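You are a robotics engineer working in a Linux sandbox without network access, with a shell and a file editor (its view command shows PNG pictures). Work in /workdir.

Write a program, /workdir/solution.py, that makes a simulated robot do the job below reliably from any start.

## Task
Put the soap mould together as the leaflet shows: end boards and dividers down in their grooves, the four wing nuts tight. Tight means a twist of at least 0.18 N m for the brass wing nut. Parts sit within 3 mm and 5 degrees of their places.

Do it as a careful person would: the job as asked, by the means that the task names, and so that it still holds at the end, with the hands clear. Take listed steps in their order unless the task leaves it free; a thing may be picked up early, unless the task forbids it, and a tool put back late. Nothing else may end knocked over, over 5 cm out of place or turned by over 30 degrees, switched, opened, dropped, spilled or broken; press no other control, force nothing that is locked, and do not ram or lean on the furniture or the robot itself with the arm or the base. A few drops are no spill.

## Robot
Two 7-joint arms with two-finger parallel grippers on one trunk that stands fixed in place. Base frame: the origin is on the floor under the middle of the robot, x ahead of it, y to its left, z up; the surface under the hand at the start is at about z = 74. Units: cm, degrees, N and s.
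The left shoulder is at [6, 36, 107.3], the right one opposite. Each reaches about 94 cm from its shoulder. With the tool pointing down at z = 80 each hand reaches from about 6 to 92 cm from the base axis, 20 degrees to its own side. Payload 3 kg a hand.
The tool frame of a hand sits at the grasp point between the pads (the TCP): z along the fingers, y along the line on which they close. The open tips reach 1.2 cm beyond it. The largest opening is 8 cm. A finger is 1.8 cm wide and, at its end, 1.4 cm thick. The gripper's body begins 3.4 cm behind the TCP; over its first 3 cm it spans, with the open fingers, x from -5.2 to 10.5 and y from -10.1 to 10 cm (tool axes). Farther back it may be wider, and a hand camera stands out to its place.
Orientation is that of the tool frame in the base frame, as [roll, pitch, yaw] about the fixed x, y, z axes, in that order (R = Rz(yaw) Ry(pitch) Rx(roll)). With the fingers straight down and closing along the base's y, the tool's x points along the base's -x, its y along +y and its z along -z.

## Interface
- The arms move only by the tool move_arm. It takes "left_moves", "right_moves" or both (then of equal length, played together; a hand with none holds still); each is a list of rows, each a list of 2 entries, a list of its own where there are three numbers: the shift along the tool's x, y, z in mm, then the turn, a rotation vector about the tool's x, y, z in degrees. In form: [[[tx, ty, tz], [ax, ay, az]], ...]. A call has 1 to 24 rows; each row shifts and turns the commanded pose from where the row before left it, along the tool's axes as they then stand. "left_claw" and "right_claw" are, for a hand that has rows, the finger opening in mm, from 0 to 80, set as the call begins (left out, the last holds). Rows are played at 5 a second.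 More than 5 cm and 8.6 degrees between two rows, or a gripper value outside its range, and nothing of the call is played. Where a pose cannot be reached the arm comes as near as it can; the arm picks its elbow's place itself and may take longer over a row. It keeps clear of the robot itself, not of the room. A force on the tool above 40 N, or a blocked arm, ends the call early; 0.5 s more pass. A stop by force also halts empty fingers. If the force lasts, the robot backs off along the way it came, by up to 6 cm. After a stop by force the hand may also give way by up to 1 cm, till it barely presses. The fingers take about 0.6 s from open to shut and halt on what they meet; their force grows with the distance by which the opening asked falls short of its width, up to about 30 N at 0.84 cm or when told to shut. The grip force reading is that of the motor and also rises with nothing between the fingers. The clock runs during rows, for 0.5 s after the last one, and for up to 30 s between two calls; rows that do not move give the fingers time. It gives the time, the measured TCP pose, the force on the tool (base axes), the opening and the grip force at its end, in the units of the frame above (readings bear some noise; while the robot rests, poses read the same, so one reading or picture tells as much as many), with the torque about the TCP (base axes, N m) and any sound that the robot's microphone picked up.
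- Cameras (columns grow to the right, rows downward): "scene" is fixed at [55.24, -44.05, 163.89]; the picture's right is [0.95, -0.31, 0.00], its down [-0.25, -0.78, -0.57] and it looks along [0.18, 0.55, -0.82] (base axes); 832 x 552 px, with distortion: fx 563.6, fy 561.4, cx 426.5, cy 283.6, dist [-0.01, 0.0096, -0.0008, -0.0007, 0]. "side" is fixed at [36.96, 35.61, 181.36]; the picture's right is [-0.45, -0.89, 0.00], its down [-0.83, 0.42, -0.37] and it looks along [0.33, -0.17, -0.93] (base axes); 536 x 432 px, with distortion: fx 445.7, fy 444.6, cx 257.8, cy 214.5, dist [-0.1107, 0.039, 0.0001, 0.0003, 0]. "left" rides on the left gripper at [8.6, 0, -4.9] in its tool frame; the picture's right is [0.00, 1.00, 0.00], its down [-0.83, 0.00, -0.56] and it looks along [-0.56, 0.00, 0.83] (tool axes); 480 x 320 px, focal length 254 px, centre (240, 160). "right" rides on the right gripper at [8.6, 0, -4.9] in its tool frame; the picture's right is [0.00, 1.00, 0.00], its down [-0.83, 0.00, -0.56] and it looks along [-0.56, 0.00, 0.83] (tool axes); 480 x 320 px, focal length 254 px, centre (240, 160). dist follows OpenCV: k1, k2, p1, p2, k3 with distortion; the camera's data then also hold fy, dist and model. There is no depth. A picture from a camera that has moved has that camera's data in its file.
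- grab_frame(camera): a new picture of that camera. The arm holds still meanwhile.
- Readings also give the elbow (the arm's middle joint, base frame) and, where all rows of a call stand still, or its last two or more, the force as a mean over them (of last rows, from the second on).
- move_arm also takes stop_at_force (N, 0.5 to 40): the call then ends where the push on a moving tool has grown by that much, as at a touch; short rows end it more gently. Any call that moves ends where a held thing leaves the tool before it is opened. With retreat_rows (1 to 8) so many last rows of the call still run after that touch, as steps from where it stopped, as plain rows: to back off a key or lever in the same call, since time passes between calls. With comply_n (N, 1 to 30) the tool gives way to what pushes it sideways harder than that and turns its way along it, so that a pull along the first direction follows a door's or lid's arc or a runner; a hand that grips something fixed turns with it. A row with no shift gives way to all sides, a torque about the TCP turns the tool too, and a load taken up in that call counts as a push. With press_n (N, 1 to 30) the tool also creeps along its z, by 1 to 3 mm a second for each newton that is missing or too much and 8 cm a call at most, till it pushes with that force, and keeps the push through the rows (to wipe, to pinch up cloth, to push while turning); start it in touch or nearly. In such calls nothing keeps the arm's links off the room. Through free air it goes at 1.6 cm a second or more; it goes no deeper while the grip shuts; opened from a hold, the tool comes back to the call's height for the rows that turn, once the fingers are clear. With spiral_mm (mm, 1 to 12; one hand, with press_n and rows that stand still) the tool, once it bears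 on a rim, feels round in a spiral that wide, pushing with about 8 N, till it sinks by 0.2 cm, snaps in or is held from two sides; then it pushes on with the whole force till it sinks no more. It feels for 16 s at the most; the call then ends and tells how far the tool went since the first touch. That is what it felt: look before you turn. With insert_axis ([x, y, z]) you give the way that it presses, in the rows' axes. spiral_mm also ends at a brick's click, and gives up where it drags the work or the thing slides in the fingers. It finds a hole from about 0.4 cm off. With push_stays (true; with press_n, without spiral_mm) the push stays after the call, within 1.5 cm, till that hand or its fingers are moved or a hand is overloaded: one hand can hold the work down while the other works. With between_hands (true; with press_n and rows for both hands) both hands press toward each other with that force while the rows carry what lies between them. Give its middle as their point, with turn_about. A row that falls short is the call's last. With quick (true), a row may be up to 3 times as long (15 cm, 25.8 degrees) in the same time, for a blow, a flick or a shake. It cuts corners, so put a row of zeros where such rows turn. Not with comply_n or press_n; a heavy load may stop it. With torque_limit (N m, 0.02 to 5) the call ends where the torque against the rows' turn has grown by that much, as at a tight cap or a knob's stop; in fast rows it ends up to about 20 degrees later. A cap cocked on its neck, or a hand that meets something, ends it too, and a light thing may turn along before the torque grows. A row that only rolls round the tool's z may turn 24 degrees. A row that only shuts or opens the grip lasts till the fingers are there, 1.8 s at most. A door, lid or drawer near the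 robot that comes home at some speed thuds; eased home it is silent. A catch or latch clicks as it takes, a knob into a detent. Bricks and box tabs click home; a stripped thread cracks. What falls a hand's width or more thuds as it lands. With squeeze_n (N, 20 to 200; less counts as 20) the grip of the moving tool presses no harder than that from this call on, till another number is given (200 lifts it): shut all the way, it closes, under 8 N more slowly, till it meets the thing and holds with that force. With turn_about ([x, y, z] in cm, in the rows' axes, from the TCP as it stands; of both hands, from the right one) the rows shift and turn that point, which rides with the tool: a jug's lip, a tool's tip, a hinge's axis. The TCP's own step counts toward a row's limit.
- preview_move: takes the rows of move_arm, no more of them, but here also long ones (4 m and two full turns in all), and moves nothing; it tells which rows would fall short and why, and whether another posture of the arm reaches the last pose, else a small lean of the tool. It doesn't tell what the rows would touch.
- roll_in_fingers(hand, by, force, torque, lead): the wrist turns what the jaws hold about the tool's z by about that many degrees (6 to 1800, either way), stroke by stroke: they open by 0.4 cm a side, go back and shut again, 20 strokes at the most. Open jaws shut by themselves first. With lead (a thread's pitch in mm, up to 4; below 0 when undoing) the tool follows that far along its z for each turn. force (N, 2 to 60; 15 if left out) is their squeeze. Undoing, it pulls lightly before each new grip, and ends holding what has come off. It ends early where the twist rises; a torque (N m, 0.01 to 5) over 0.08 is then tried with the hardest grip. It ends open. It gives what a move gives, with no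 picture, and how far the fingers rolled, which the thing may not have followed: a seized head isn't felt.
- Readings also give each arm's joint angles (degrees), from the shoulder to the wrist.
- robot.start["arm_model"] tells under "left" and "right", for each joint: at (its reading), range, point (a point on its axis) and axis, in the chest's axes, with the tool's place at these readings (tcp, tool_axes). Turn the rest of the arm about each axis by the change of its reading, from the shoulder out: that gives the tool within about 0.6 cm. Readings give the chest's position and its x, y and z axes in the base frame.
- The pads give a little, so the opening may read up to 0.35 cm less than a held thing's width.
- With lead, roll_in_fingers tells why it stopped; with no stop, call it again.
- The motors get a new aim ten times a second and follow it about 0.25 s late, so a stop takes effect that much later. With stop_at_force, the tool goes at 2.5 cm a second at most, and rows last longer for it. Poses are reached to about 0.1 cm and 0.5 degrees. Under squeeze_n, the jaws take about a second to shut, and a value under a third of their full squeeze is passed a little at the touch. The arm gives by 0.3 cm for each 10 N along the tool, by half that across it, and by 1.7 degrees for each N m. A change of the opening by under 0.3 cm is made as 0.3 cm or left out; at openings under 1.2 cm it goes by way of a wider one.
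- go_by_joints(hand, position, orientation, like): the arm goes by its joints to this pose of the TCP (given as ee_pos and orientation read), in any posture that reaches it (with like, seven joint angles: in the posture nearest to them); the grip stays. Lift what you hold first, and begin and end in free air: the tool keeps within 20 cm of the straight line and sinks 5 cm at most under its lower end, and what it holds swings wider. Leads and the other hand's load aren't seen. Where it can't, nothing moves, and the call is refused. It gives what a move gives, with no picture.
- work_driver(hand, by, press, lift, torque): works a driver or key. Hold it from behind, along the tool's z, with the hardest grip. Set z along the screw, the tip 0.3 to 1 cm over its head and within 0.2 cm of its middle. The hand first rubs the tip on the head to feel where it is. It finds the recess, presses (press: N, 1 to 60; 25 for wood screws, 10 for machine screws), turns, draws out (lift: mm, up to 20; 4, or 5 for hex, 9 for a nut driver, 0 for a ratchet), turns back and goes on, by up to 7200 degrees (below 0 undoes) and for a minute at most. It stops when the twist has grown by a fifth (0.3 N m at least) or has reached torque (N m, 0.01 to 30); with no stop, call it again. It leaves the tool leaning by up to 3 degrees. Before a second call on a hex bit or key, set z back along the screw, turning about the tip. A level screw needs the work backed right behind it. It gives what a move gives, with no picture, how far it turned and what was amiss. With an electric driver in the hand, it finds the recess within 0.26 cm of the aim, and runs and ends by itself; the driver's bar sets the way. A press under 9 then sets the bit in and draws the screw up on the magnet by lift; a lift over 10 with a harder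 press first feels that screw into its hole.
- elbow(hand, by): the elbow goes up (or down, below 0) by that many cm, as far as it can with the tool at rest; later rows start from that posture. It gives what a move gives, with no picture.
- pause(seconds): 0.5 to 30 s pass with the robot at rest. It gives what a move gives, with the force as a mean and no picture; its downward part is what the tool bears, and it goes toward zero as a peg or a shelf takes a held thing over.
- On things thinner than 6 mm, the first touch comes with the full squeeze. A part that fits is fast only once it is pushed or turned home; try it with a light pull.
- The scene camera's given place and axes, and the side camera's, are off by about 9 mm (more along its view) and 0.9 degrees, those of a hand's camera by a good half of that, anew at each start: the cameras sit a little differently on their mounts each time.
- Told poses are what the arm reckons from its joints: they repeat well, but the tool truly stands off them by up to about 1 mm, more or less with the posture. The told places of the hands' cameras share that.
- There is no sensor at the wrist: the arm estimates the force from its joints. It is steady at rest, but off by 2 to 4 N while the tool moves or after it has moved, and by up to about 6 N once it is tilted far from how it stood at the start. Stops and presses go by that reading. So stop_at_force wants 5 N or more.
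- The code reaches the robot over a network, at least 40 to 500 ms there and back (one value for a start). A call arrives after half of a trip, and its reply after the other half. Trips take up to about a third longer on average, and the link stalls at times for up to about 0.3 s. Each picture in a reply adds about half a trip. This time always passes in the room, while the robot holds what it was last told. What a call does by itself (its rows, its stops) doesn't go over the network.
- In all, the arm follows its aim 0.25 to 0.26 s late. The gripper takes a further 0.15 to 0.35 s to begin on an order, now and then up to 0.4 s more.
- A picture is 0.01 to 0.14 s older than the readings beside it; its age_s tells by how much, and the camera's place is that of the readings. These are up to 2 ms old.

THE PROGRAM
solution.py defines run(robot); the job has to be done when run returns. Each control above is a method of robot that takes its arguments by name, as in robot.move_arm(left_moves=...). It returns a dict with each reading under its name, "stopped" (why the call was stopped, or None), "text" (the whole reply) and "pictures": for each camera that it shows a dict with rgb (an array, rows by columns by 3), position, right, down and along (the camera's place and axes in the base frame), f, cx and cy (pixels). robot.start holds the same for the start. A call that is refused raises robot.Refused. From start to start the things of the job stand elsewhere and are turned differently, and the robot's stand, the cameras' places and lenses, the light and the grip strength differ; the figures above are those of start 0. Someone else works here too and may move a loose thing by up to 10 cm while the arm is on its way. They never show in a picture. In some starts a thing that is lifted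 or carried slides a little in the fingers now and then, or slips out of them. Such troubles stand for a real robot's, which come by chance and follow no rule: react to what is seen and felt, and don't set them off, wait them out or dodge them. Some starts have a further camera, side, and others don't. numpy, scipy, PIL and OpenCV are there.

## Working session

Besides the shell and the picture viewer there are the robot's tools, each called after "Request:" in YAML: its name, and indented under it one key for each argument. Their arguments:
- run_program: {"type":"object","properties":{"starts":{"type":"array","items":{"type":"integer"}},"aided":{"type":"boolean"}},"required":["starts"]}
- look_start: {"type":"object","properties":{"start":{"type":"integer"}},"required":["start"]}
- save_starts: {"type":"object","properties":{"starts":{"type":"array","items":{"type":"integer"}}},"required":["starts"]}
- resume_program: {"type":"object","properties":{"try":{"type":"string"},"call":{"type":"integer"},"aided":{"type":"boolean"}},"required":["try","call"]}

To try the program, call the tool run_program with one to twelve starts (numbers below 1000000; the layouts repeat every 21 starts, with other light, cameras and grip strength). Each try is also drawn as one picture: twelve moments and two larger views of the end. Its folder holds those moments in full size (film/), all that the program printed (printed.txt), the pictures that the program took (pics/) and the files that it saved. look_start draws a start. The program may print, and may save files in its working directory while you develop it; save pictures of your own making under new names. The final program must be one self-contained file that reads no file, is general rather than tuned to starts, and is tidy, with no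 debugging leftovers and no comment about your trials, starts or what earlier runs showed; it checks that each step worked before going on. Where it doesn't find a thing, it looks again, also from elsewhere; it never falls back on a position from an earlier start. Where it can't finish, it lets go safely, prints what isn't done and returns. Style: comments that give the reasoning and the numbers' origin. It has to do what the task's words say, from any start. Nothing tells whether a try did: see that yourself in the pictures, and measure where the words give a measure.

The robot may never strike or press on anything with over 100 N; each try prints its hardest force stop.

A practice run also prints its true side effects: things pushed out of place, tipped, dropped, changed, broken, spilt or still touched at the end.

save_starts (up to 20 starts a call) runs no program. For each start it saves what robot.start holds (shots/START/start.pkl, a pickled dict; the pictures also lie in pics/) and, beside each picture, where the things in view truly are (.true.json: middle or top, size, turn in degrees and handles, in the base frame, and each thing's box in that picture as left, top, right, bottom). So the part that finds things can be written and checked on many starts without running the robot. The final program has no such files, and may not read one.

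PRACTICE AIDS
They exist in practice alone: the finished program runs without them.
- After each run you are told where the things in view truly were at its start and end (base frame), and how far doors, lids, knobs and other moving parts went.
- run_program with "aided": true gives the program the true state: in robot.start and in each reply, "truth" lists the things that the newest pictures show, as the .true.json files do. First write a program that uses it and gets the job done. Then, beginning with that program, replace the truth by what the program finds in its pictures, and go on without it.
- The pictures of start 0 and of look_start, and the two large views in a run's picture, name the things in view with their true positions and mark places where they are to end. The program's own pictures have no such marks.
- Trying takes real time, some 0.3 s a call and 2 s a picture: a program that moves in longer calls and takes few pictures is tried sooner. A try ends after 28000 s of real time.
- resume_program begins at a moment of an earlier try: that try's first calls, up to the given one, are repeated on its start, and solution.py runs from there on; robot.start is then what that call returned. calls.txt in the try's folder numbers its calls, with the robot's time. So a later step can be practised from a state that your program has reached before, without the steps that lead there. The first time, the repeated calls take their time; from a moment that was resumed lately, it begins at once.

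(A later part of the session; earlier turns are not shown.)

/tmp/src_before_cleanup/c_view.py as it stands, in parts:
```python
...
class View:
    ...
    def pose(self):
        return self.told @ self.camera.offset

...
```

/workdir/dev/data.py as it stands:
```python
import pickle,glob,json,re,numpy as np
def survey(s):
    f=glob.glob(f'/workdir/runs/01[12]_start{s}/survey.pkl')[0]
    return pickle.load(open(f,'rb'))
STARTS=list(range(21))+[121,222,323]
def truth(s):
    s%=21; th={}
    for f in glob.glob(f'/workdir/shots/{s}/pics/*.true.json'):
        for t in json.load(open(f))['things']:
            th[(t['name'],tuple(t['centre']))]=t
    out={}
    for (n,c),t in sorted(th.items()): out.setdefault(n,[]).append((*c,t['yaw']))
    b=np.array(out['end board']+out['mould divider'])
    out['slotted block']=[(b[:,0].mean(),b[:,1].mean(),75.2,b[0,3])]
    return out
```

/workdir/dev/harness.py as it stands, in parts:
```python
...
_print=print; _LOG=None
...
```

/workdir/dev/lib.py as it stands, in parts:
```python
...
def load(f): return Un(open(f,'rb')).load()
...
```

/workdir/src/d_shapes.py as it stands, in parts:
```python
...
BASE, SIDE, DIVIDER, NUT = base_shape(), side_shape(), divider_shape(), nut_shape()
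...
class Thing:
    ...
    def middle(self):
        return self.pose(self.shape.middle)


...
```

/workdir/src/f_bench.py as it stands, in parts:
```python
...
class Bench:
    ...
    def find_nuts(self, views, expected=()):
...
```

View /workdir/runs/049_start1003/film.png

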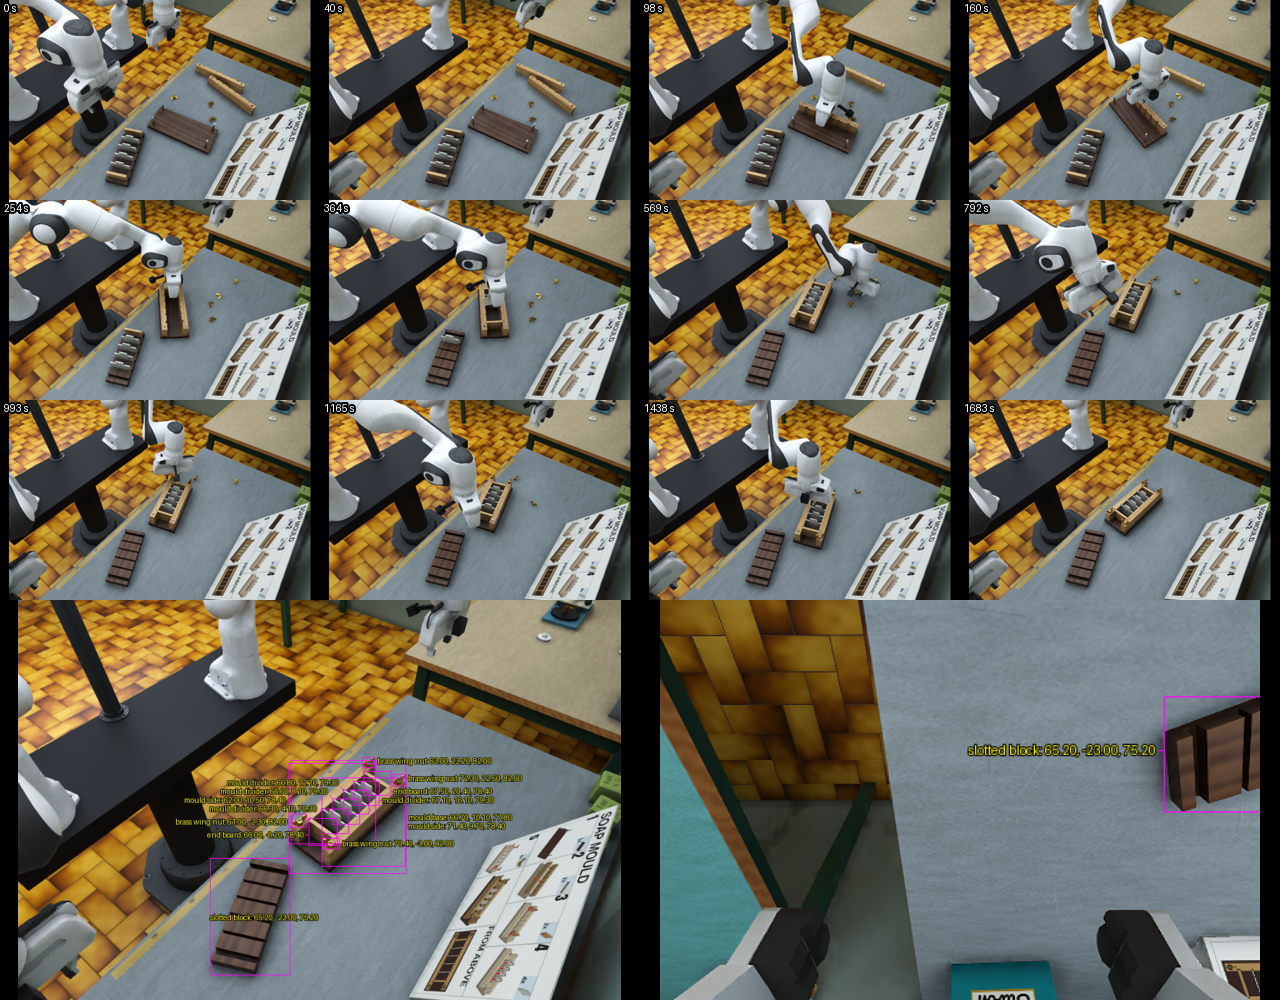

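```bash
cd /workdir && dev/lg 049_start1003 468 492 200; dev/lg 049_start1003 529 534 200; dev/lg 049_start1003 573 580 200; dev/lg 049_start1003 670 690 200;  grep '^survey' runs/049_start1003/log.txt | sed 's/.*slotted block//' 
```

```text
== move_nut 468 t=745.4 ['wing nut']
== move_nut 468 t=745.4 ['wing nut']
== take 468 t=745.4 ['left', 'wing nut']
469 t748.4 l t<close_on n8 p[77.91 32.32 86.02] e[-0.03 -0.08 0.] F[-0.3 -0.5 -0.9] Tz0.02 o4.83
471 t751.0 l t<close_on n3 p[77.94 32.34 81.58] e[0. -0.06 -0.04] F[-2.8 0.1 -0.3] Tz0.19 o4.83
 fit wing nut share 0.92 [78.22 30.88 75.05] r[65.83 5.64 8.68] d[0.07 -0.14 0.02] [-0. -0. 0.95]
473 t752.1 l m<close_on n1 p[78.01 32.25 79.71] e[0.02 -0.01 0.07] F[-1.1 -1.4 -1.4] Tz0.05 o4.83
474 t754.7 l m<lower n10 p[78. 32.24 75.64] e[0.01 -0.02 0.] F[-2.3 -0.7 -0.4] Tz0.14 o4.83
475 t756.9 l grip<close_on n6 p[78. 32.25 75.64] e[0.01 -0. 0.] F[-2.3 -0.7 -0.4] Tz0.14 o3.73
 fit wing nut held share 0.87 [-1.21 -0.02 1.43] r[-81.21 81.36 -60.63] d[-0.39 -0.02 0.19] [0.07 6.83 -0.06]
478 t764.2 l t<put_down n30 p[78.03 32.91 90.17] e[0.03 -0.1 0.01] F[-1.4 -0.9 -1.8] Tz0.0 o3.73
479 t766.0 l t<put_down n6 p[78.01 32.94 78.05] e[0.01 -0.07 -0.02] F[-1.4 0.9 0.1] Tz0.13 o3.73
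 fit wing nut held share 0.98 [-0.51 -0.01 1.07] r[-77.27 77.25 -63.74] d[0.7 0.01 -0.36] [-0.06 -5.61 0.08]
 slid wing nut [0.79 0.01 0.33] [0.83 0.01 -0.24] [-0.06 -5.61 0.08]
 fit wing nut held share 0.98 [-0.82 0. 1.25] r[-76.46 76.28 -64.39] d[0. 0. 0.] [-0.05 -0. 0.09]
481 t767.7 l m<lower n5 p[78.03 32.92 76.06] e[0.03 -0.09 -0.] F[0.3 0. 1.3] Tz0.03 o3.73
483 t769.6 l grip<release n4 p[78.03 32.92 76.07] e[0.03 -0.08 -0.] F[0.3 -0.1 1.5] Tz0.03 o4.83
484 t771.1 l m<release n4 p[78.02 32.95 83.05] e[0.02 -0.05 -0.02] F[-0.6 0.6 -3.1] Tz-0.08 o4.83
 fit wing nut share 0.22 [78.16 33.66 75.03] r[11.13 91.5 140.9] d[0.12 0.77 0.] [-0. 0. -13.51]
 fit wing nut share 0.27 [78.25 33.58 74.77] r[95.12 -5.62 13.09] d[0.21 0.6 -0.] [-0. -0. 5.6]
 fit wing nut share 0.24 [78.54 33.62 74.77] r[93.68 15.9 -3.59] d[0.5 0.64 0.] [0. -0. 7.63]
 fit wing nut share 0.64 [78.14 33.24 76.04] r[0. 0. 174.06] d[0.11 1.31 -0.01] [0. 0. -5.58]
 fit wing nut share 0.55 [78.04 33.21 74.] r[0. 0. -6.6] d[0.01 1.27 -0.] [0. 0. -6.24]
== move_nut 485 t=771.1 ['wing nut']
== move_nut 485 t=771.1 ['wing nut']
== take 485 t=771.1 ['left', 'wing nut']
486 t776.0 l t<close_on n15 p[78.18 33.15 81.29] e[0.04 -0.09 -0.04] F[-1.3 2.9 -0.2] Tz-0.07 o4.83
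 fit wing nut share 0.35 [78.33 33.65 76.04] r[0. 0. 171.22] d[0.18 0.41 -0.] [0. -0. -2.84]
Looking again: the wing nut is not where it was.
== let_go 487 t=776.0 []
489 t778.5 l m<let_go n8 p[78.14 33.22 92.25] e[-0.04 0.06 0.09] F[-2.1 0.7 -0.5] Tz-0.23 o4.83
== survey 490 t=778.5 [0]
491 t781.6 l park<use n12 p[62.05 56.02 100.12] e[0.05 0.02 0.12] F[-1.3 0.1 -0.4] Tz0.03 o4.83
== mount_sides 529 t=833.3 []
== insert_boards 529 t=833.3 ['end board']
== insert_boards 529 t=833.3 ['divider']
== fit_nuts 529 t=833.3 []
== take 529 t=833.3 ['left', 'wing nut']
531 t846.6 l t<close_on n26 p[78.37 33.12 81.89] e[-0.01 -0.06 0.01] F[-2.1 0.4 -0.1] Tz0.15 o4.81
 fit wing nut share 0.00 [78.38 33.18 74.08] r[0. 0. 173.6] d[0. 0. 0.] [0. 0. 0.]
Looking again: the wing nut is not where it was.
== let_go 532 t=846.6 []
534 t848.9 l m<let_go n7 p[78.35 33.17 92.13] e[-0.03 0.06 0.] F[-0.5 2. -0.7] Tz-0.03 o4.81
== mount_sides 573 t=903.5 []
== insert_boards 573 t=903.5 ['end board']
== insert_boards 573 t=903.5 ['divider']
== fit_nuts 573 t=903.5 []
== take 573 t=903.5 ['left', 'wing nut']
575 t919.6 l t<close_on n25 p[83.43 40.58 81.89] e[0.01 0.04 -0.03] F[0.4 0. 0.7] Tz0.0 o4.81
 fit wing nut share 1.00 [83.4 40.55 74.11] r[-0. -0. -179.35] d[-0.01 0. -0.01] [0. 0. 0.15]
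577 t920.5 l m<close_on n1 p[83.41 40.56 79.93] e[0. 0.01 0.02] F[-0.8 1.6 0.4] Tz-0.09 o4.81
578 t922.9 l m<lower n9 p[83.42 40.55 75.92] e[0.01 0. 0.01] F[-1.1 1.7 0.3] Tz0.17 o4.81
579 t924.8 l grip<close_on n6 p[83.41 40.54 75.9] e[0. -0.01 -0.01] F[-1.1 1.7 0.3] Tz0.17 o3.75
 fit wing nut held share 1.00 [0.03 0.01 1.82] r[-0.44 -0.37 90.01] d[0.03 0.01 0.03] [-0.04 -0.49 0.01]
== start_thread 580 t=924.8 ['left', 0]
670 t1114.6 l t<close_on n8 p[79.97 24.45 86.06] e[0.05 0.06 0.01] F[-0.5 1. -0.5] Tz0.05 o4.76
672 t1117.0 l t<close_on n3 p[79.98 24.36 81.63] e[0.06 -0.03 0.01] F[-2. 0.9 -1.5] Tz0.0 o4.76
 fit wing nut share 0.98 [80.31 22.97 75.03] r[65.58 8.9 13.71] d[0.04 -0.08 -0.01] [0. 0. 0.64]
674 t1118.1 l m<close_on n1 p[79.99 24.28 79.6] e[0.05 -0.02 -0.01] F[-1.2 1.4 -0.4] Tz0.1 o4.76
675 t1120.7 l m<lower n10 p[80.01 24.26 75.53] e[0.07 -0.04 -0.08] F[-2.1 1.6 -0.3] Tz0.14 o4.76
676 t1122.8 l grip<close_on n6 p[80.01 24.26 75.55] e[0.08 -0.04 -0.05] F[-2.1 1.6 -0.3] Tz0.15 o3.73
 fit wing nut held share 0.89 [-1.23 -0.01 1.39] r[-81.39 81.43 -60.53] d[-0.44 -0.01 0.2] [0.03 6.82 -0.01]
679 t1129.9 l t<put_down n29 p[80.11 25.02 90.08] e[0.11 0.02 -0.06] F[-0.5 0.3 -2.9] Tz-0.08 o3.73
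680 t1131.7 l t<put_down n6 p[80.02 24.95 78.05] e[0.02 -0.05 -0.01] F[1.1 0.5 -1.9] Tz-0.05 o3.73
 fit wing nut held share 1.00 [-0.52 -0.01 1.02] r[-77.13 77.14 -63.82] d[0.71 0.01 -0.37] [-0. -5.96 0.02]
 slid wing nut [0.81 0.01 0.33] [0.84 0.01 -0.24] [-0. -5.96 0.02]
 fit wing nut held share 1.00 [-0.79 0.01 1.18] r[-76.56 76.45 -64.3] d[-0. 0.01 -0.01] [-0.03 -0. 0.06]
682 t1133.5 l m<lower n5 p[80.06 24.98 76.07] e[0.06 -0.02 0.] F[0.4 -0.6 -1.8] Tz-0.05 o3.73
684 t1135.4 l grip<release n4 p[80.06 24.98 76.06] e[0.06 -0.02 -0.01] F[0.4 -0.7 -1.7] Tz-0.05 o4.83
685 t1136.7 l m<release n4 p[80.07 25.04 83.01] e[0.07 0.04 -0.06] F[-0.8 -1. -2.3] Tz-0.03 o4.83
 fit wing nut share 0.24 [80.16 25.73 75.03] r[9.86 92.32 142.15] d[0.1 0.75 0.] [-0. 0. -12.14]
 fit wing nut share 0.23 [80.29 25.74 74.78] r[92.15 -23.17 -3.21] d[0.22 0.67 0.] [-0. -0. -16.18]
 fit wing nut share 0.24 [80.53 25.71 74.78] r[93.36 17.61 -2.01] d[0.47 0.64 0.] [0. 0. 9.41]
 fit wing nut share 0.64 [80.31 25.3 76.04] r[0. 0. 176.25] d[0.25 1.27 -0.01] [0. -0. -3.7]
 fit wing nut share 0.52 [80.04 25.27 74.] r[0. 0. -4.27] d[-0.02 1.25 -0.] [0. 0. -4.22]
== move_nut 686 t=1136.7 ['wing nut']
== move_nut 686 t=1136.7 ['wing nut']
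== take 686 t=1136.7 ['left', 'wing nut']
687 t1141.7 l t<close_on n15 p[80.33 25.3 81.38] e[0.02 0. 0.05] F[-1.3 0.9 0.7] Tz-0.08 o4.83
 fit wing nut share 0.30 [80.32 25.75 76.04] r[0. 0. 172.91] d[0. 0.45 0.] [0. 0. -3.34]
Looking again: the wing nut is not where it was.
== let_go 688 t=1141.7 []
690 t1144.1 l m<let_go n8 p[80.4 25.27 92.16] e[0.07 -0.03 -0.03] F[-1.1 1.4 -1.3] Tz-0.07 o4.83
', None, [65.1, -22.9, 75.2]), ('end board', None, [69.2, -32.0, 77.4]), ('divider', None, [67.6, -28.4, 78.3]), ('divider', None, [66.0, -24.7, 78.3]), ('divider', None, [64.3, -21.1, 78.3]), ('divider', None, [62.6, -17.5, 78.3]), ('end board', None, [61.0, -13.8, 77.4]), ('side', None, [74.1, 42.5, 76.6]), ('side', None, [84.6, 34.7, 76.6]), ('wing nut', None, [82.2, 47.9, 74.7]), ('wing nut', None, [61.8, 16.5, 74.7]), ('wing nut', None, [79.5, 24.3, 74.6]), ('wing nut', None, [84.7, 16.3, 74.6])]
', None, [65.1, -22.9, 75.2]), ('wing nut', None, [82.2, 47.9, 74.7]), ('wing nut', None, [78.4, 33.2, 75.1]), ('wing nut', None, [63.1, 35.7, 75.1])]
', None, [65.1, -22.9, 75.3]), ('wing nut', None, [82.2, 47.9, 74.7]), ('wing nut', None, [83.4, 40.5, 75.1]), ('wing nut', None, [63.1, 35.7, 75.2])]
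', None, [65.1, -22.9, 75.3]), ('wing nut', None, [63.1, 35.6, 75.1]), ('wing nut', None, [80.4, 25.3, 75.1])]
', None, [65.1, -22.9, 75.3])]
```

```bash
cd /workdir/runs/049_start1003 && ls fit_048* fit_053* fit_068*; python3 - <<'E'
import cv2,numpy as np
ims=[cv2.imread(f) for f in ['fit_0485.jpg','fit_0487.jpg','fit_0532.jpg','fit_0686.jpg']]
cv2.imwrite('/workdir/m049.png',np.vstack([np.hstack([i[100:560,180:780] for i in ims[:2]]),np.hstack([i[100:560,180:780] for i in ims[2:]])]))
E
```

```text
fit_0480.jpg
fit_0485.jpg
fit_0487.jpg
fit_0532.jpg
fit_0681.jpg
fit_0686.jpg
fit_0688.jpg
```

View /workdir/m049.png

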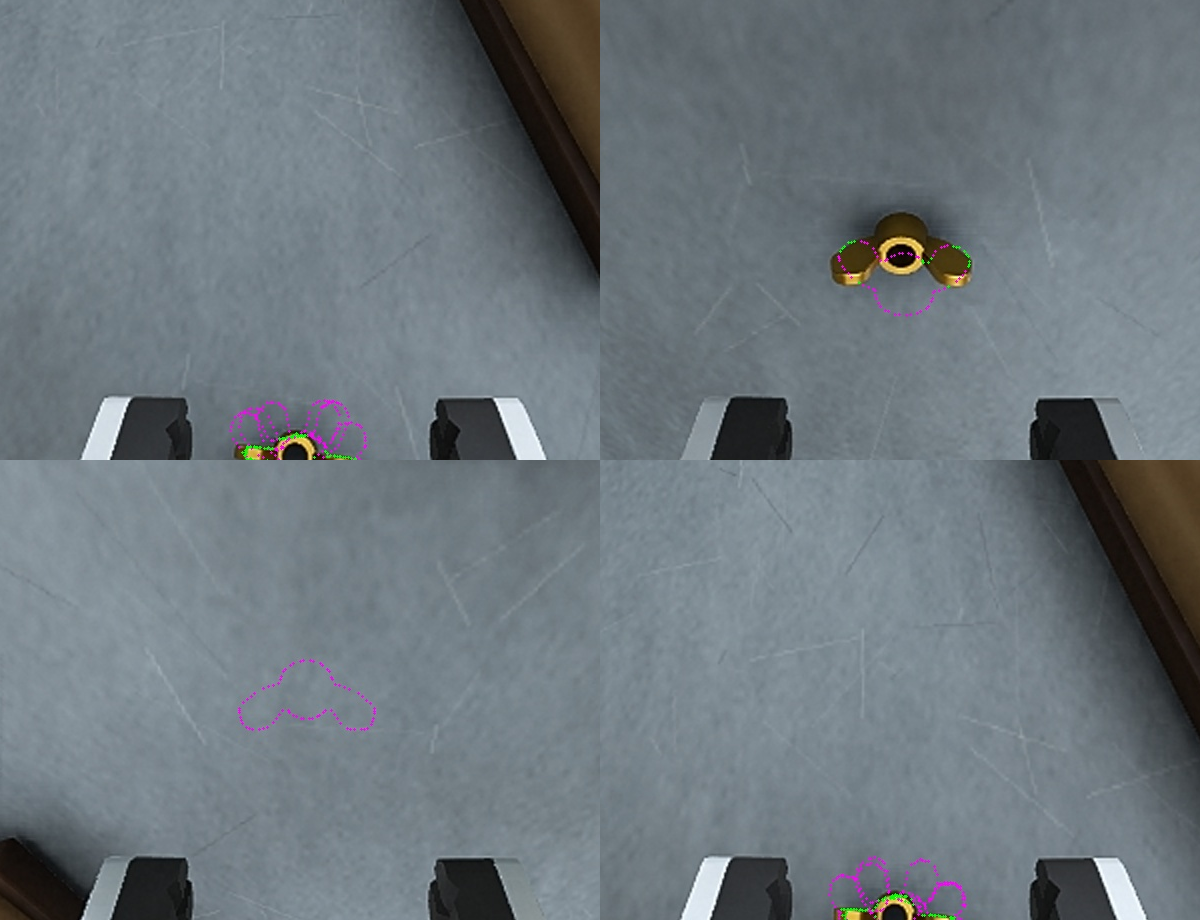

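```bash
cd /workdir && cat dev/py; ls runs | tail -22; grep -n "def add" -B1 -A3 src/f_bench.py | head; cat > /tmp/t_nut.py <<'E'
import glob,re
VERBOSE=False; OVERLAY=False; DUMP=False
PROXY=None
for run in sorted(glob.glob('/workdir/runs/049_*')+glob.glob('/workdir/runs/048_*')+glob.glob('/workdir/runs/038_*'))[:]:
    sv=sorted(glob.glob(run+'/survey_*.pkl'),key=lambda f:int(re.findall(r'\d+',f)[-1]))
    if len(sv)<2: continue
    _,bench=load(sv[-1])
    for f in sorted(glob.glob(run+'/v_*_3.pkl')):
        things,v,scene,fr,re_=load(f.replace('_3.pkl','_0.pkl'))
        if things[0].shape is not NUT or things[0].holder: continue
        v.rgb=cv2.imread(f.replace('_3.pkl','.png'))[...,::-1].copy()
        out=[]
        for mode in (0,1):
            bench.things=[t for t in scene if t is not things[0]]
            n=len(bench.things)
            import builtins
            log=[]
            print=lambda *a,**k: log.append(a)
            bench.find_nuts([v],[things[0].pose] if mode==0 else [])
            t=bench.things[n] if len(bench.things)>n else None
            out.append(f'{t.middle.round(1)} lean {t.pose.lean:3.0f} share {log[-1][-1].max():.2f} n{len(log)}' if t else 'none')
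        _print(run[-12:],f[-10:-6],*out,sep=' | ')
E
dev/py < /tmp/t_nut.py 2>&1 | tail -90
```

```text
#!/bin/bash
# dev/py : run stdin with lib loaded
cd /workdir; { echo "import sys; sys.path.insert(0,'/workdir/dev'); from lib import *"; cat; } > /tmp/_t$$.py; python3 /tmp/_t$$.py "$@"
037_start4
038_start42
038_start43
038_start44
038_start46
038_start49
038_start52
038_start53
038_start59
038_start61
038_start62
039_start1
040_start1
041_start1
042_start1
043_start14
044_start14
045_start14
046_start14
047_start43
048_start83
049_start1003
115-
116:    def add(self, shape, poses, views, freedom=STANDING, reaches=SEARCHING, others=(), least=FOUND):
117-        """Takes the guess that fits the views best as a new thing, if any fits and one is missing."""
118-        if not self.missing(shape):
119-            return None
  add wing nut [70.453 36.544 75.004] [0.24 0.22 0.21 0.68 1.  ]
Traceback (most recent call last):
  File "/tmp/_t9686.py", line 22, in <module>
    out.append(f'{t.middle.round(1)} lean {t.pose.lean:3.0f} share {log[-1][-1].max():.2f} n{len(log)}' if t else 'none')
                                                                    ~~~^^^^
IndexError: list index out of range
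```

```bash
cd /workdir && cat dev/lib.py; sed -i 's/print=lambda \*a,\*\*k: log.append(a)/Bench.add.__globals__["print"]=lambda *a,**k: log.append(a)/; s/_print(run/sys.stdout.write(" | ".join([run[-12:],f[-10:-6],*out])+"\\n")#/' /tmp/t_nut.py; dev/py < /tmp/t_nut.py 2>&1 | tail -100
```

```text
import glob,sys,time,pickle
sys.path.insert(0,'/workdir/dev')
_src=''.join(open(f).read() for f in sorted(glob.glob('/workdir/src/*.py')))
open('/tmp/lib_src.py','w').write(_src)
exec(compile(_src,'/tmp/lib_src.py','exec'))
from data import *
np.set_printoptions(precision=3,suppress=True,linewidth=160)
from PIL import Image
cals=pickle.load(open('/workdir/dev/cals.pkl','rb'))
def cam(s,h):
    c=Camera(); p,R,w=cals[s,h]; c.offset=Pose(p,R); c.white=w; c.seated=True; return c
def sviews(s):
    d=survey(s); out=[]
    for h in('left','right'):
        c=cam(s,h); out+=[View(p,c,o) for p,o in d[h]]
    return out
def true_things(s):
    T=truth(s); o=[]
    x,y,z,a=T['mould base'][0]; o.append(Thing(BASE,Pose.flat(x,y,TABLE,a)))
    for x,y,z,a in T['mould side']: o.append(Thing(SIDE,Pose.flat(x,y,TABLE,a)))
    x,y,z,a=T['slotted block'][0]; o.append(Thing(BLOCK,Pose.flat(x,y,TABLE,a)))
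    for x,y,z,a in T['end board']: o.append(Thing(END,Pose.flat(x,y,TABLE+.8,a)))
    for x,y,z,a in T['mould divider']: o.append(Thing(DIVIDER,Pose.flat(x,y,TABLE+.8,a)))
    for x,y,z,a in T['brass wing nut']: o.append(Thing(NUT,lying_nut(x,y,a)))
    return o
class FakeArm:
    def __init__(s,name):
        d=survey(0)['start']; s.name=name; s.load=None
        s.kinematics=Kinematics(d['arm_model'][name],Pose(d['chest position'],np.array(d['chest axes']).T))
def true_bench(s):
    import os
    f=f'/tmp/table_{s}.pkl'; b=Bench()
    if not os.path.exists(f):
        b.find_table(sviews(s)); pickle.dump((b.front,b.right,b.left,b.backdrop),open(f,'wb'))
    b.front,b.right,b.left,b.backdrop=pickle.load(open(f,'rb'))
    b.things=true_things(s)
    return b
def draw(b,extra=(),scale=4):
    g=b.fine; im=np.full((int(66*scale),int(150*scale),3),120,np.uint8)
    P=lambda p:np.round((np.array([88-p[...,1],112-p[...,0]]).T)*scale).astype(np.int32)
    bd=cv2.resize(np.uint8((b.backdrop>74.1)|(b.inside(g.xy)<=0))[::-1,::-1],im.shape[1::-1]); im[bd>0]=60
    for pts,col in extra: cv2.polylines(im,[P(np.array(pts))],True,col,1)
    for t in b.things:
        for so in t.solids(): cv2.fillConvexPoly(im,cv2.convexHull(P(so)),{'base':(90,50,40),'side':(230,180,120),'wing nut':(255,230,0),'slotted block':(70,40,30)}.get(t.shape.name,(255,255,255)))
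    return im
SHAPES=dict(BASE=BASE,SIDE=SIDE,END=END,DIVIDER=DIVIDER,NUT=NUT,BLOCK=BLOCK)
class Un(pickle.Unpickler):
    def persistent_load(s,i):
        if i=='robot': return None
        if i.startswith('class:'): return globals()[i[6:]]
        if i.startswith('grid:'): return Grid(float(i[5:]))
        return SHAPES[i]
def load(f): return Un(open(f,'rb')).load()
def replay(run,n,k=0):
    things,v,scene,freedom,reaches=load(f'/workdir/runs/{run}/v_{n:04d}_{k}.pkl')
    v.rgb=cv2.imread(f'/workdir/runs/{run}/v_{n:04d}.png')[...,::-1].copy()
    return things,v,scene,freedom,reaches
def overlay(v,things,scene,z=3,reach=0.2):
    im=cv2.resize(v.rgb,None,fx=z,fy=z,interpolation=cv2.INTER_CUBIC)
    for th in things:
        i,o,g=edge_offsets(v,th,[x for x in scene if x not in things]+things,reach)
        for p,oo in zip(v.project(th.seen_from(v)(th.shape.points[i])),o):
            cv2.circle(im,tuple(np.round((p+.5)*z-.5).astype(int)),1,(0,255,0) if abs(oo)<1.5 else (255,0,255),-1)
    return im
def pstr(p): return f'{p.p} r{turn_vector(p.R if p.R[2,2]>-0.3 else p.R@np.diag([-1.,1,-1]))}'
class Dry(Job):
    """Plans without a robot."""
    def __init__(s,b): s.bench=b; s.arms=s.left,s.right=[FakeArm('left'),FakeArm('right')]; s.tight=set(); s.unfinished=[]
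def assemble(b,x,y,yaw,boards=True):
    b.base.pose=standing(x,y,yaw)
    for k,t in enumerate(b.all(SIDE)): t.seat=k; t.pose=b.base.pose@side_seat(k)
    if boards:
        for k,t in list(zip((0,5),b.all(END)))+list(zip((1,2,3,4),b.all(DIVIDER))): t.seat=k; t.pose=b.base.pose@board_seat(k)
    return b
/038_start42 | 0481 | [76.  30.  74.6] lean 114 share 0.82 n1 | [76.  30.  74.6] lean 114 share 0.82 n1
/038_start42 | 0498 | [76.  30.5 75. ] lean   0 share 1.00 n1 | [76.  30.5 75. ] lean   0 share 1.00 n2
/038_start42 | 0648 | [77.5 18.2 74.6] lean 114 share 0.98 n1 | [77.5 18.2 74.6] lean 114 share 0.98 n1
/038_start42 | 0665 | [72.4 21.  75. ] lean   0 share 1.00 n1 | [72.4 21.  75. ] lean   0 share 1.00 n1
/038_start43 | 0277 | [63.9 30.  74.6] lean 114 share 0.99 n1 | [63.9 30.  74.6] lean 114 share 0.99 n1
/038_start43 | 0296 | [65.  30.2 75. ] lean   0 share 0.90 n1 | [65.1 30.1 75. ] lean   0 share 0.81 n1
/038_start43 | 0379 | [73.9 28.4 74.6] lean 114 share 0.99 n1 | [73.9 28.4 74.6] lean 114 share 0.99 n1
/038_start43 | 0396 | [74.  28.4 75. ] lean   0 share 0.90 n1 | [74.  28.4 75. ] lean   0 share 0.93 n1
/038_start43 | 0514 | [74.  28.  74.6] lean 114 share 0.78 n2 | [74.  28.  74.6] lean 114 share 0.78 n2
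/038_start43 | 0579 | [74.  28.6 75. ] lean   0 share 0.91 n3 | [73.9 28.6 75. ] lean   0 share 0.91 n3
/038_start43 | 0667 | [63.8 29.8 74.6] lean 114 share 1.00 n2 | [63.8 29.8 74.6] lean 114 share 1.00 n2
/038_start43 | 0685 | [64.8 30.8 75. ] lean   0 share 0.89 n1 | [64.8 30.8 75. ] lean   0 share 0.92 n1
/038_start44 | 0235 | [72.  32.1 74.6] lean 114 share 1.00 n1 | [72.  32.1 74.6] lean 114 share 1.00 n1
/038_start44 | 0253 | [71.6 33.3 75. ] lean 180 share 0.80 n1 | [71.6 33.2 75. ] lean   0 share 0.87 n1
/038_start44 | 0337 | [72.  31.9 74.6] lean 114 share 0.91 n1 | [72.  31.9 74.6] lean 114 share 0.91 n1
/038_start44 | 0354 | [72.1 32.5 75. ] lean   0 share 0.98 n1 | [72.1 32.5 75. ] lean   0 share 0.98 n1
/038_start44 | 0517 | [78.4 29.  75. ] lean   0 share 0.90 n1 | [78.4 29.  75. ] lean   0 share 0.89 n1
/038_start44 | 0601 | [76.1 30.  74.6] lean 114 share 1.00 n1 | [76.1 30.  74.6] lean 114 share 1.00 n1
/038_start44 | 0619 | [76.1 30.8 75. ] lean   0 share 0.90 n1 | [76.1 30.8 75. ] lean   0 share 0.88 n1
/038_start46 | 0240 | [70.  32.1 74.6] lean 114 share 0.97 n1 | [70.  32.1 74.6] lean 114 share 0.97 n1
/038_start46 | 0258 | [70.2 32.9 75. ] lean   0 share 0.82 n1 | [70.2 33.  75. ] lean   0 share 0.91 n3
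/038_start46 | 0342 | [70.  32.  74.6] lean 114 share 0.82 n1 | [70.  32.  74.6] lean 114 share 0.82 n1
/038_start46 | 0409 | [80.  24.  74.6] lean 114 share 0.84 n1 | [80.  24.  74.6] lean 114 share 0.84 n1
/038_start46 | 0427 | [80.5 25.2 75. ] lean   0 share 0.89 n1 | [80.5 25.2 75. ] lean   0 share 0.93 n1
/038_start46 | 0514 | [68.3 32.1 74.6] lean 114 share 0.82 n1 | [68.3 32.1 74.6] lean 114 share 0.82 n1
/038_start46 | 0531 | [68.4 32.9 75. ] lean   0 share 0.98 n1 | [68.4 32.9 75. ] lean   0 share 0.98 n1
/038_start46 | 0636 | [67.9 32.  74.6] lean 114 share 0.82 n1 | [67.9 32.  74.6] lean 114 share 0.82 n1
/038_start46 | 0653 | [68.2 33.3 75. ] lean   0 share 0.97 n1 | [68.2 33.3 75. ] lean   0 share 0.97 n1
/038_start49 | 0078 | [60.1 34.  74.6] lean 114 share 0.99 n1 | [60.1 34.  74.6] lean 114 share 0.99 n1
/038_start49 | 0252 | [68.4 34.5 75. ] lean   0 share 0.98 n1 | [68.4 34.5 75. ] lean   0 share 0.98 n2
/038_start49 | 0356 | [72.  32.6 75. ] lean   0 share 0.95 n1 | [72.  32.6 75. ] lean   0 share 0.95 n3
/038_start49 | 0449 | [74.9 31.7 74.6] lean 114 share 1.00 n1 | [74.9 31.7 74.6] lean 114 share 1.00 n1
/038_start49 | 0463 | [75.9 30.  74.6] lean 114 share 0.88 n1 | [75.9 30.  74.6] lean 114 share 0.87 n1
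/038_start49 | 0480 | [75.6 31.1 75. ] lean   0 share 0.87 n1 | [75.6 31.1 75. ] lean   0 share 0.87 n2
/038_start49 | 0572 | [76.  30.  74.6] lean 114 share 0.99 n1 | [76.  30.  74.6] lean 114 share 0.99 n1
/038_start49 | 0590 | [76.  30.7 75. ] lean   0 share 0.96 n1 | [76.1 30.7 75. ] lean   0 share 0.98 n1
/038_start52 | 0242 | [72.  32.  74.6] lean 114 share 0.80 n1 | [72.  32.  74.6] lean 114 share 0.80 n1
/038_start52 | 0259 | [71.7 33.2 75. ] lean   0 share 0.97 n1 | [71.7 33.2 75. ] lean   0 share 0.96 n3
/038_start52 | 0348 | [76.  30.  74.6] lean 114 share 0.81 n1 | [76.  30.  74.6] lean 114 share 0.81 n1
/038_start52 | 0365 | [75.9 31.  75. ] lean   0 share 0.97 n1 | [75.9 31.  75. ] lean   0 share 0.97 n2
/038_start52 | 0454 | [74.  31.9 74.6] lean 114 share 1.00 n1 | [74.  31.9 74.6] lean 114 share 1.00 n1
/038_start52 | 0522 | [80.1 26.  74.6] lean 114 share 0.97 n1 | [80.1 26.  74.6] lean 114 share 0.97 n1
/038_start52 | 0539 | [80.  26.9 75. ] lean   0 share 0.97 n1 | [80.  26.9 75. ] lean   0 share 0.97 n2
/038_start52 | 0638 | [78.3 26.5 74.7] lean  95 share 0.68 n1 | [78.2 26.5 74.6] lean 114 share 1.00 n1
/038_start52 | 0651 | [78.  19.9 74.6] lean 114 share 0.82 n1 | [78.  19.9 74.6] lean 114 share 0.82 n1
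/038_start52 | 0668 | [77.9 20.9 75. ] lean   0 share 0.97 n1 | [77.9 20.9 75. ] lean   0 share 0.97 n1
/038_start52 | 0695 | [60. 30. 75.] lean   0 share 0.91 n1 | [60. 30. 75.] lean   0 share 0.91 n1
/038_start53 | 0087 | [60.2 40.2 74.6] lean 114 share 1.00 n1 | [60.2 40.2 74.6] lean 114 share 1.00 n1
/038_start53 | 0266 | [72.3 30.3 75. ] lean   0 share 0.94 n1 | [72.3 30.3 75. ] lean   0 share 0.95 n2
/038_start53 | 0355 | [71.4 30.5 74.6] lean 114 share 0.96 n1 | [71.4 30.5 74.6] lean 114 share 0.96 n1
/038_start53 | 0371 | [72.6 30.7 75. ] lean   0 share 0.93 n1 | [72.6 30.7 75. ] lean   0 share 0.91 n2
/038_start53 | 0458 | [76.  28.1 74.6] lean 114 share 0.99 n1 | [76.  28.1 74.6] lean 114 share 0.99 n1
/038_start53 | 0476 | [75.9 28.8 75. ] lean   0 share 0.98 n1 | [75.9 28.8 75. ] lean   0 share 0.93 n1
/038_start53 | 0584 | [ 62.8 -24.   74.6] lean 114 share 1.00 n1 | [ 62.8 -24.   74.6] lean 114 share 1.00 n1
/038_start53 | 0599 | [67.9 -6.  74.7] lean  95 share 0.81 n1 | [67.9 -6.  74.7] lean  95 share 0.80 n1
/038_start53 | 0616 | [70.1 48.6 75. ] lean   0 share 0.87 n1 | [70.1 48.6 75. ] lean   0 share 0.87 n1
/038_start59 | 0081 | [60.  31.9 74.6] lean 114 share 0.88 n1 | [60.  31.9 74.6] lean 114 share 0.88 n1
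/038_start59 | 0100 | [61.6 23.9 75. ] lean   0 share 0.93 n1 | [61.6 23.9 75. ] lean   0 share 0.84 n1
/038_start59 | 0117 | [72.  32.1 75. ] lean   0 share 0.99 n1 | [72.  32.1 75. ] lean   0 share 0.99 n1
/038_start59 | 0365 | [78.  24.7 75. ] lean   0 share 0.95 n1 | [78.  24.7 75. ] lean   0 share 0.98 n2
/038_start59 | 0475 | [ 78.1 -43.9  74.6] lean 114 share 0.86 n1 | [ 78.1 -43.9  74.6] lean 114 share 0.86 n1
/038_start59 | 0492 | [65.6 -5.7 75. ] lean   0 share 0.86 n1 | [65.6 -5.7 75. ] lean   0 share 0.85 n1
/038_start59 | 0601 | [79.7 46.6 75. ] lean   0 share 1.00 n1 | [79.7 46.6 75. ] lean   0 share 1.00 n1
/038_start61 | 0283 | [77.1 30.1 74.6] lean 114 share 1.00 n1 | [77.1 30.1 74.6] lean 114 share 1.00 n1
/038_start61 | 0403 | [68.7 33.9 74.6] lean 114 share 1.00 n1 | [68.7 33.9 74.6] lean 114 share 1.00 n1
/038_start61 | 0422 | [65.3 34.3 75. ] lean 180 share 0.76 n1 | [65.3 34.2 75. ] lean   0 share 0.81 n1
/038_start61 | 0505 | [64.  34.  74.6] lean 114 share 0.91 n1 | [64.  34.  74.6] lean 114 share 0.91 n1
/038_start61 | 0521 | [64.6 34.3 75. ] lean   0 share 0.83 n1 | [64.6 34.3 75. ] lean   0 share 0.83 n1
/038_start61 | 0612 | [75.6 31.1 75. ] lean   0 share 0.87 n1 | [75.6 31.1 75. ] lean   0 share 0.89 n1
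/038_start61 | 0695 | [64.  34.  74.6] lean 114 share 0.87 n1 | [64.  34.  74.6] lean 114 share 0.87 n1
/038_start61 | 0713 | [64.6 34.4 75. ] lean   0 share 0.86 n1 | [64.6 34.3 75. ] lean   0 share 0.83 n1
/038_start62 | 0236 | [74.1 30.  74.6] lean 114 share 1.00 n1 | [74.1 30.  74.6] lean 114 share 1.00 n1
/038_start62 | 0254 | [73.7 31.1 75. ] lean   0 share 0.94 n1 | [73.7 31.1 75. ] lean   0 share 0.90 n4
/038_start62 | 0338 | [73.9 30.9 74.6] lean 114 share 0.99 n1 | [73.9 30.9 74.6] lean 114 share 0.99 n1
/038_start62 | 0355 | [74.5 31.2 75. ] lean   0 share 0.97 n1 | [74.5 31.2 75. ] lean   0 share 0.99 n3
/038_start62 | 0446 | [73.2 30.7 74.6] lean 114 share 1.00 n1 | [73.2 30.7 74.6] lean 114 share 1.00 n1
/038_start62 | 0463 | [73.6 31.1 75. ] lean   0 share 0.99 n1 | [73.6 31.1 75. ] lean   0 share 0.99 n2
/038_start62 | 0550 | [86.7 26.6 74.7] lean  95 share 0.90 n3 | [86.7 26.6 74.7] lean  95 share 0.90 n2
/038_start62 | 0614 | [77.4 28.9 74.6] lean 114 share 0.99 n1 | [77.4 28.9 74.6] lean 114 share 0.99 n1
/038_start62 | 0631 | [78.1 29.  75. ] lean   0 share 1.00 n1 | [78.1 29.  75. ] lean   0 share 1.00 n1
/048_start83 | 0251 | [64.  30.  74.6] lean 114 share 0.99 n1 | [64.  30.  74.6] lean 114 share 0.99 n1
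/048_start83 | 0270 | [65.2 30.2 75. ] lean   0 share 0.79 n1 | [65.2 30.2 75. ] lean   0 share 0.89 n1
/048_start83 | 0362 | [64.3 30.  74.6] lean 114 share 1.00 n1 | [64.3 30.  74.6] lean 114 share 1.00 n1
/048_start83 | 0436 | [64.5 30.3 75. ] lean   0 share 0.86 n1 | [64.5 30.3 75. ] lean   0 share 0.86 n1
/048_start83 | 0526 | [64.2 30.8 74.6] lean 114 share 0.91 n1 | [64.2 30.8 74.6] lean 114 share 0.91 n1
/048_start83 | 0543 | [64.6 30.4 75. ] lean   0 share 0.96 n1 | [64.6 30.4 75. ] lean   0 share 0.96 n1
/048_start83 | 0646 | [66.8 30.2 74.6] lean 114 share 1.00 n1 | [66.8 30.2 74.6] lean 114 share 1.00 n1
/048_start83 | 0663 | [78.3 27.2 75. ] lean   0 share 0.89 n1 | [78.3 27.2 75. ] lean   0 share 0.89 n1
49_start1003 | 0081 | [80.  32.  74.6] lean 114 share 1.00 n1 | [80.  32.  74.6] lean 114 share 1.00 n1
49_start1003 | 0297 | [62.  36.  74.6] lean 114 share 0.89 n1 | [62.  36.  74.6] lean 114 share 0.87 n1
49_start1003 | 0315 | [63.1 35.8 75. ] lean   0 share 0.77 n1 | [63.1 35.8 75. ] lean   0 share 0.76 n1
49_start1003 | 0341 | [78.1 32.  74.6] lean 114 share 0.90 n1 | [78.1 32.  74.6] lean 114 share 0.90 n1
49_start1003 | 0354 | [78.  32.  74.6] lean 114 share 0.99 n1 | [78.  32.  74.6] lean 114 share 0.99 n1
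49_start1003 | 0367 | [78.  32.  74.6] lean 114 share 0.94 n1 | [78.  32.  74.6] lean 114 share 0.94 n1
49_start1003 | 0384 | [78.  32.7 75. ] lean   0 share 0.84 n1 | [78.  32.7 75. ] lean   0 share 0.84 n2
49_start1003 | 0468 | [78.  31.9 74.6] lean 114 share 0.92 n1 | [78.  31.9 74.6] lean 114 share 0.92 n1
49_start1003 | 0485 | [78.1 33.2 75. ] lean 180 share 0.64 n1 | [78.4 33.2 75. ] lean   0 share 0.86 n1
49_start1003 | 0669 | [80.  23.9 74.6] lean 114 share 0.95 n1 | [80.  24.  74.6] lean 114 share 0.96 n1
49_start1003 | 0686 | [80.4 25.3 75. ] lean 180 share 0.73 n1 | [80.5 25.2 75. ] lean   0 share 0.83 n1
49_start1003 | 0844 | [78. 34. 75.] lean   0 share 1.00 n1 | [78. 34. 75.] lean   0 share 1.00 n1
```

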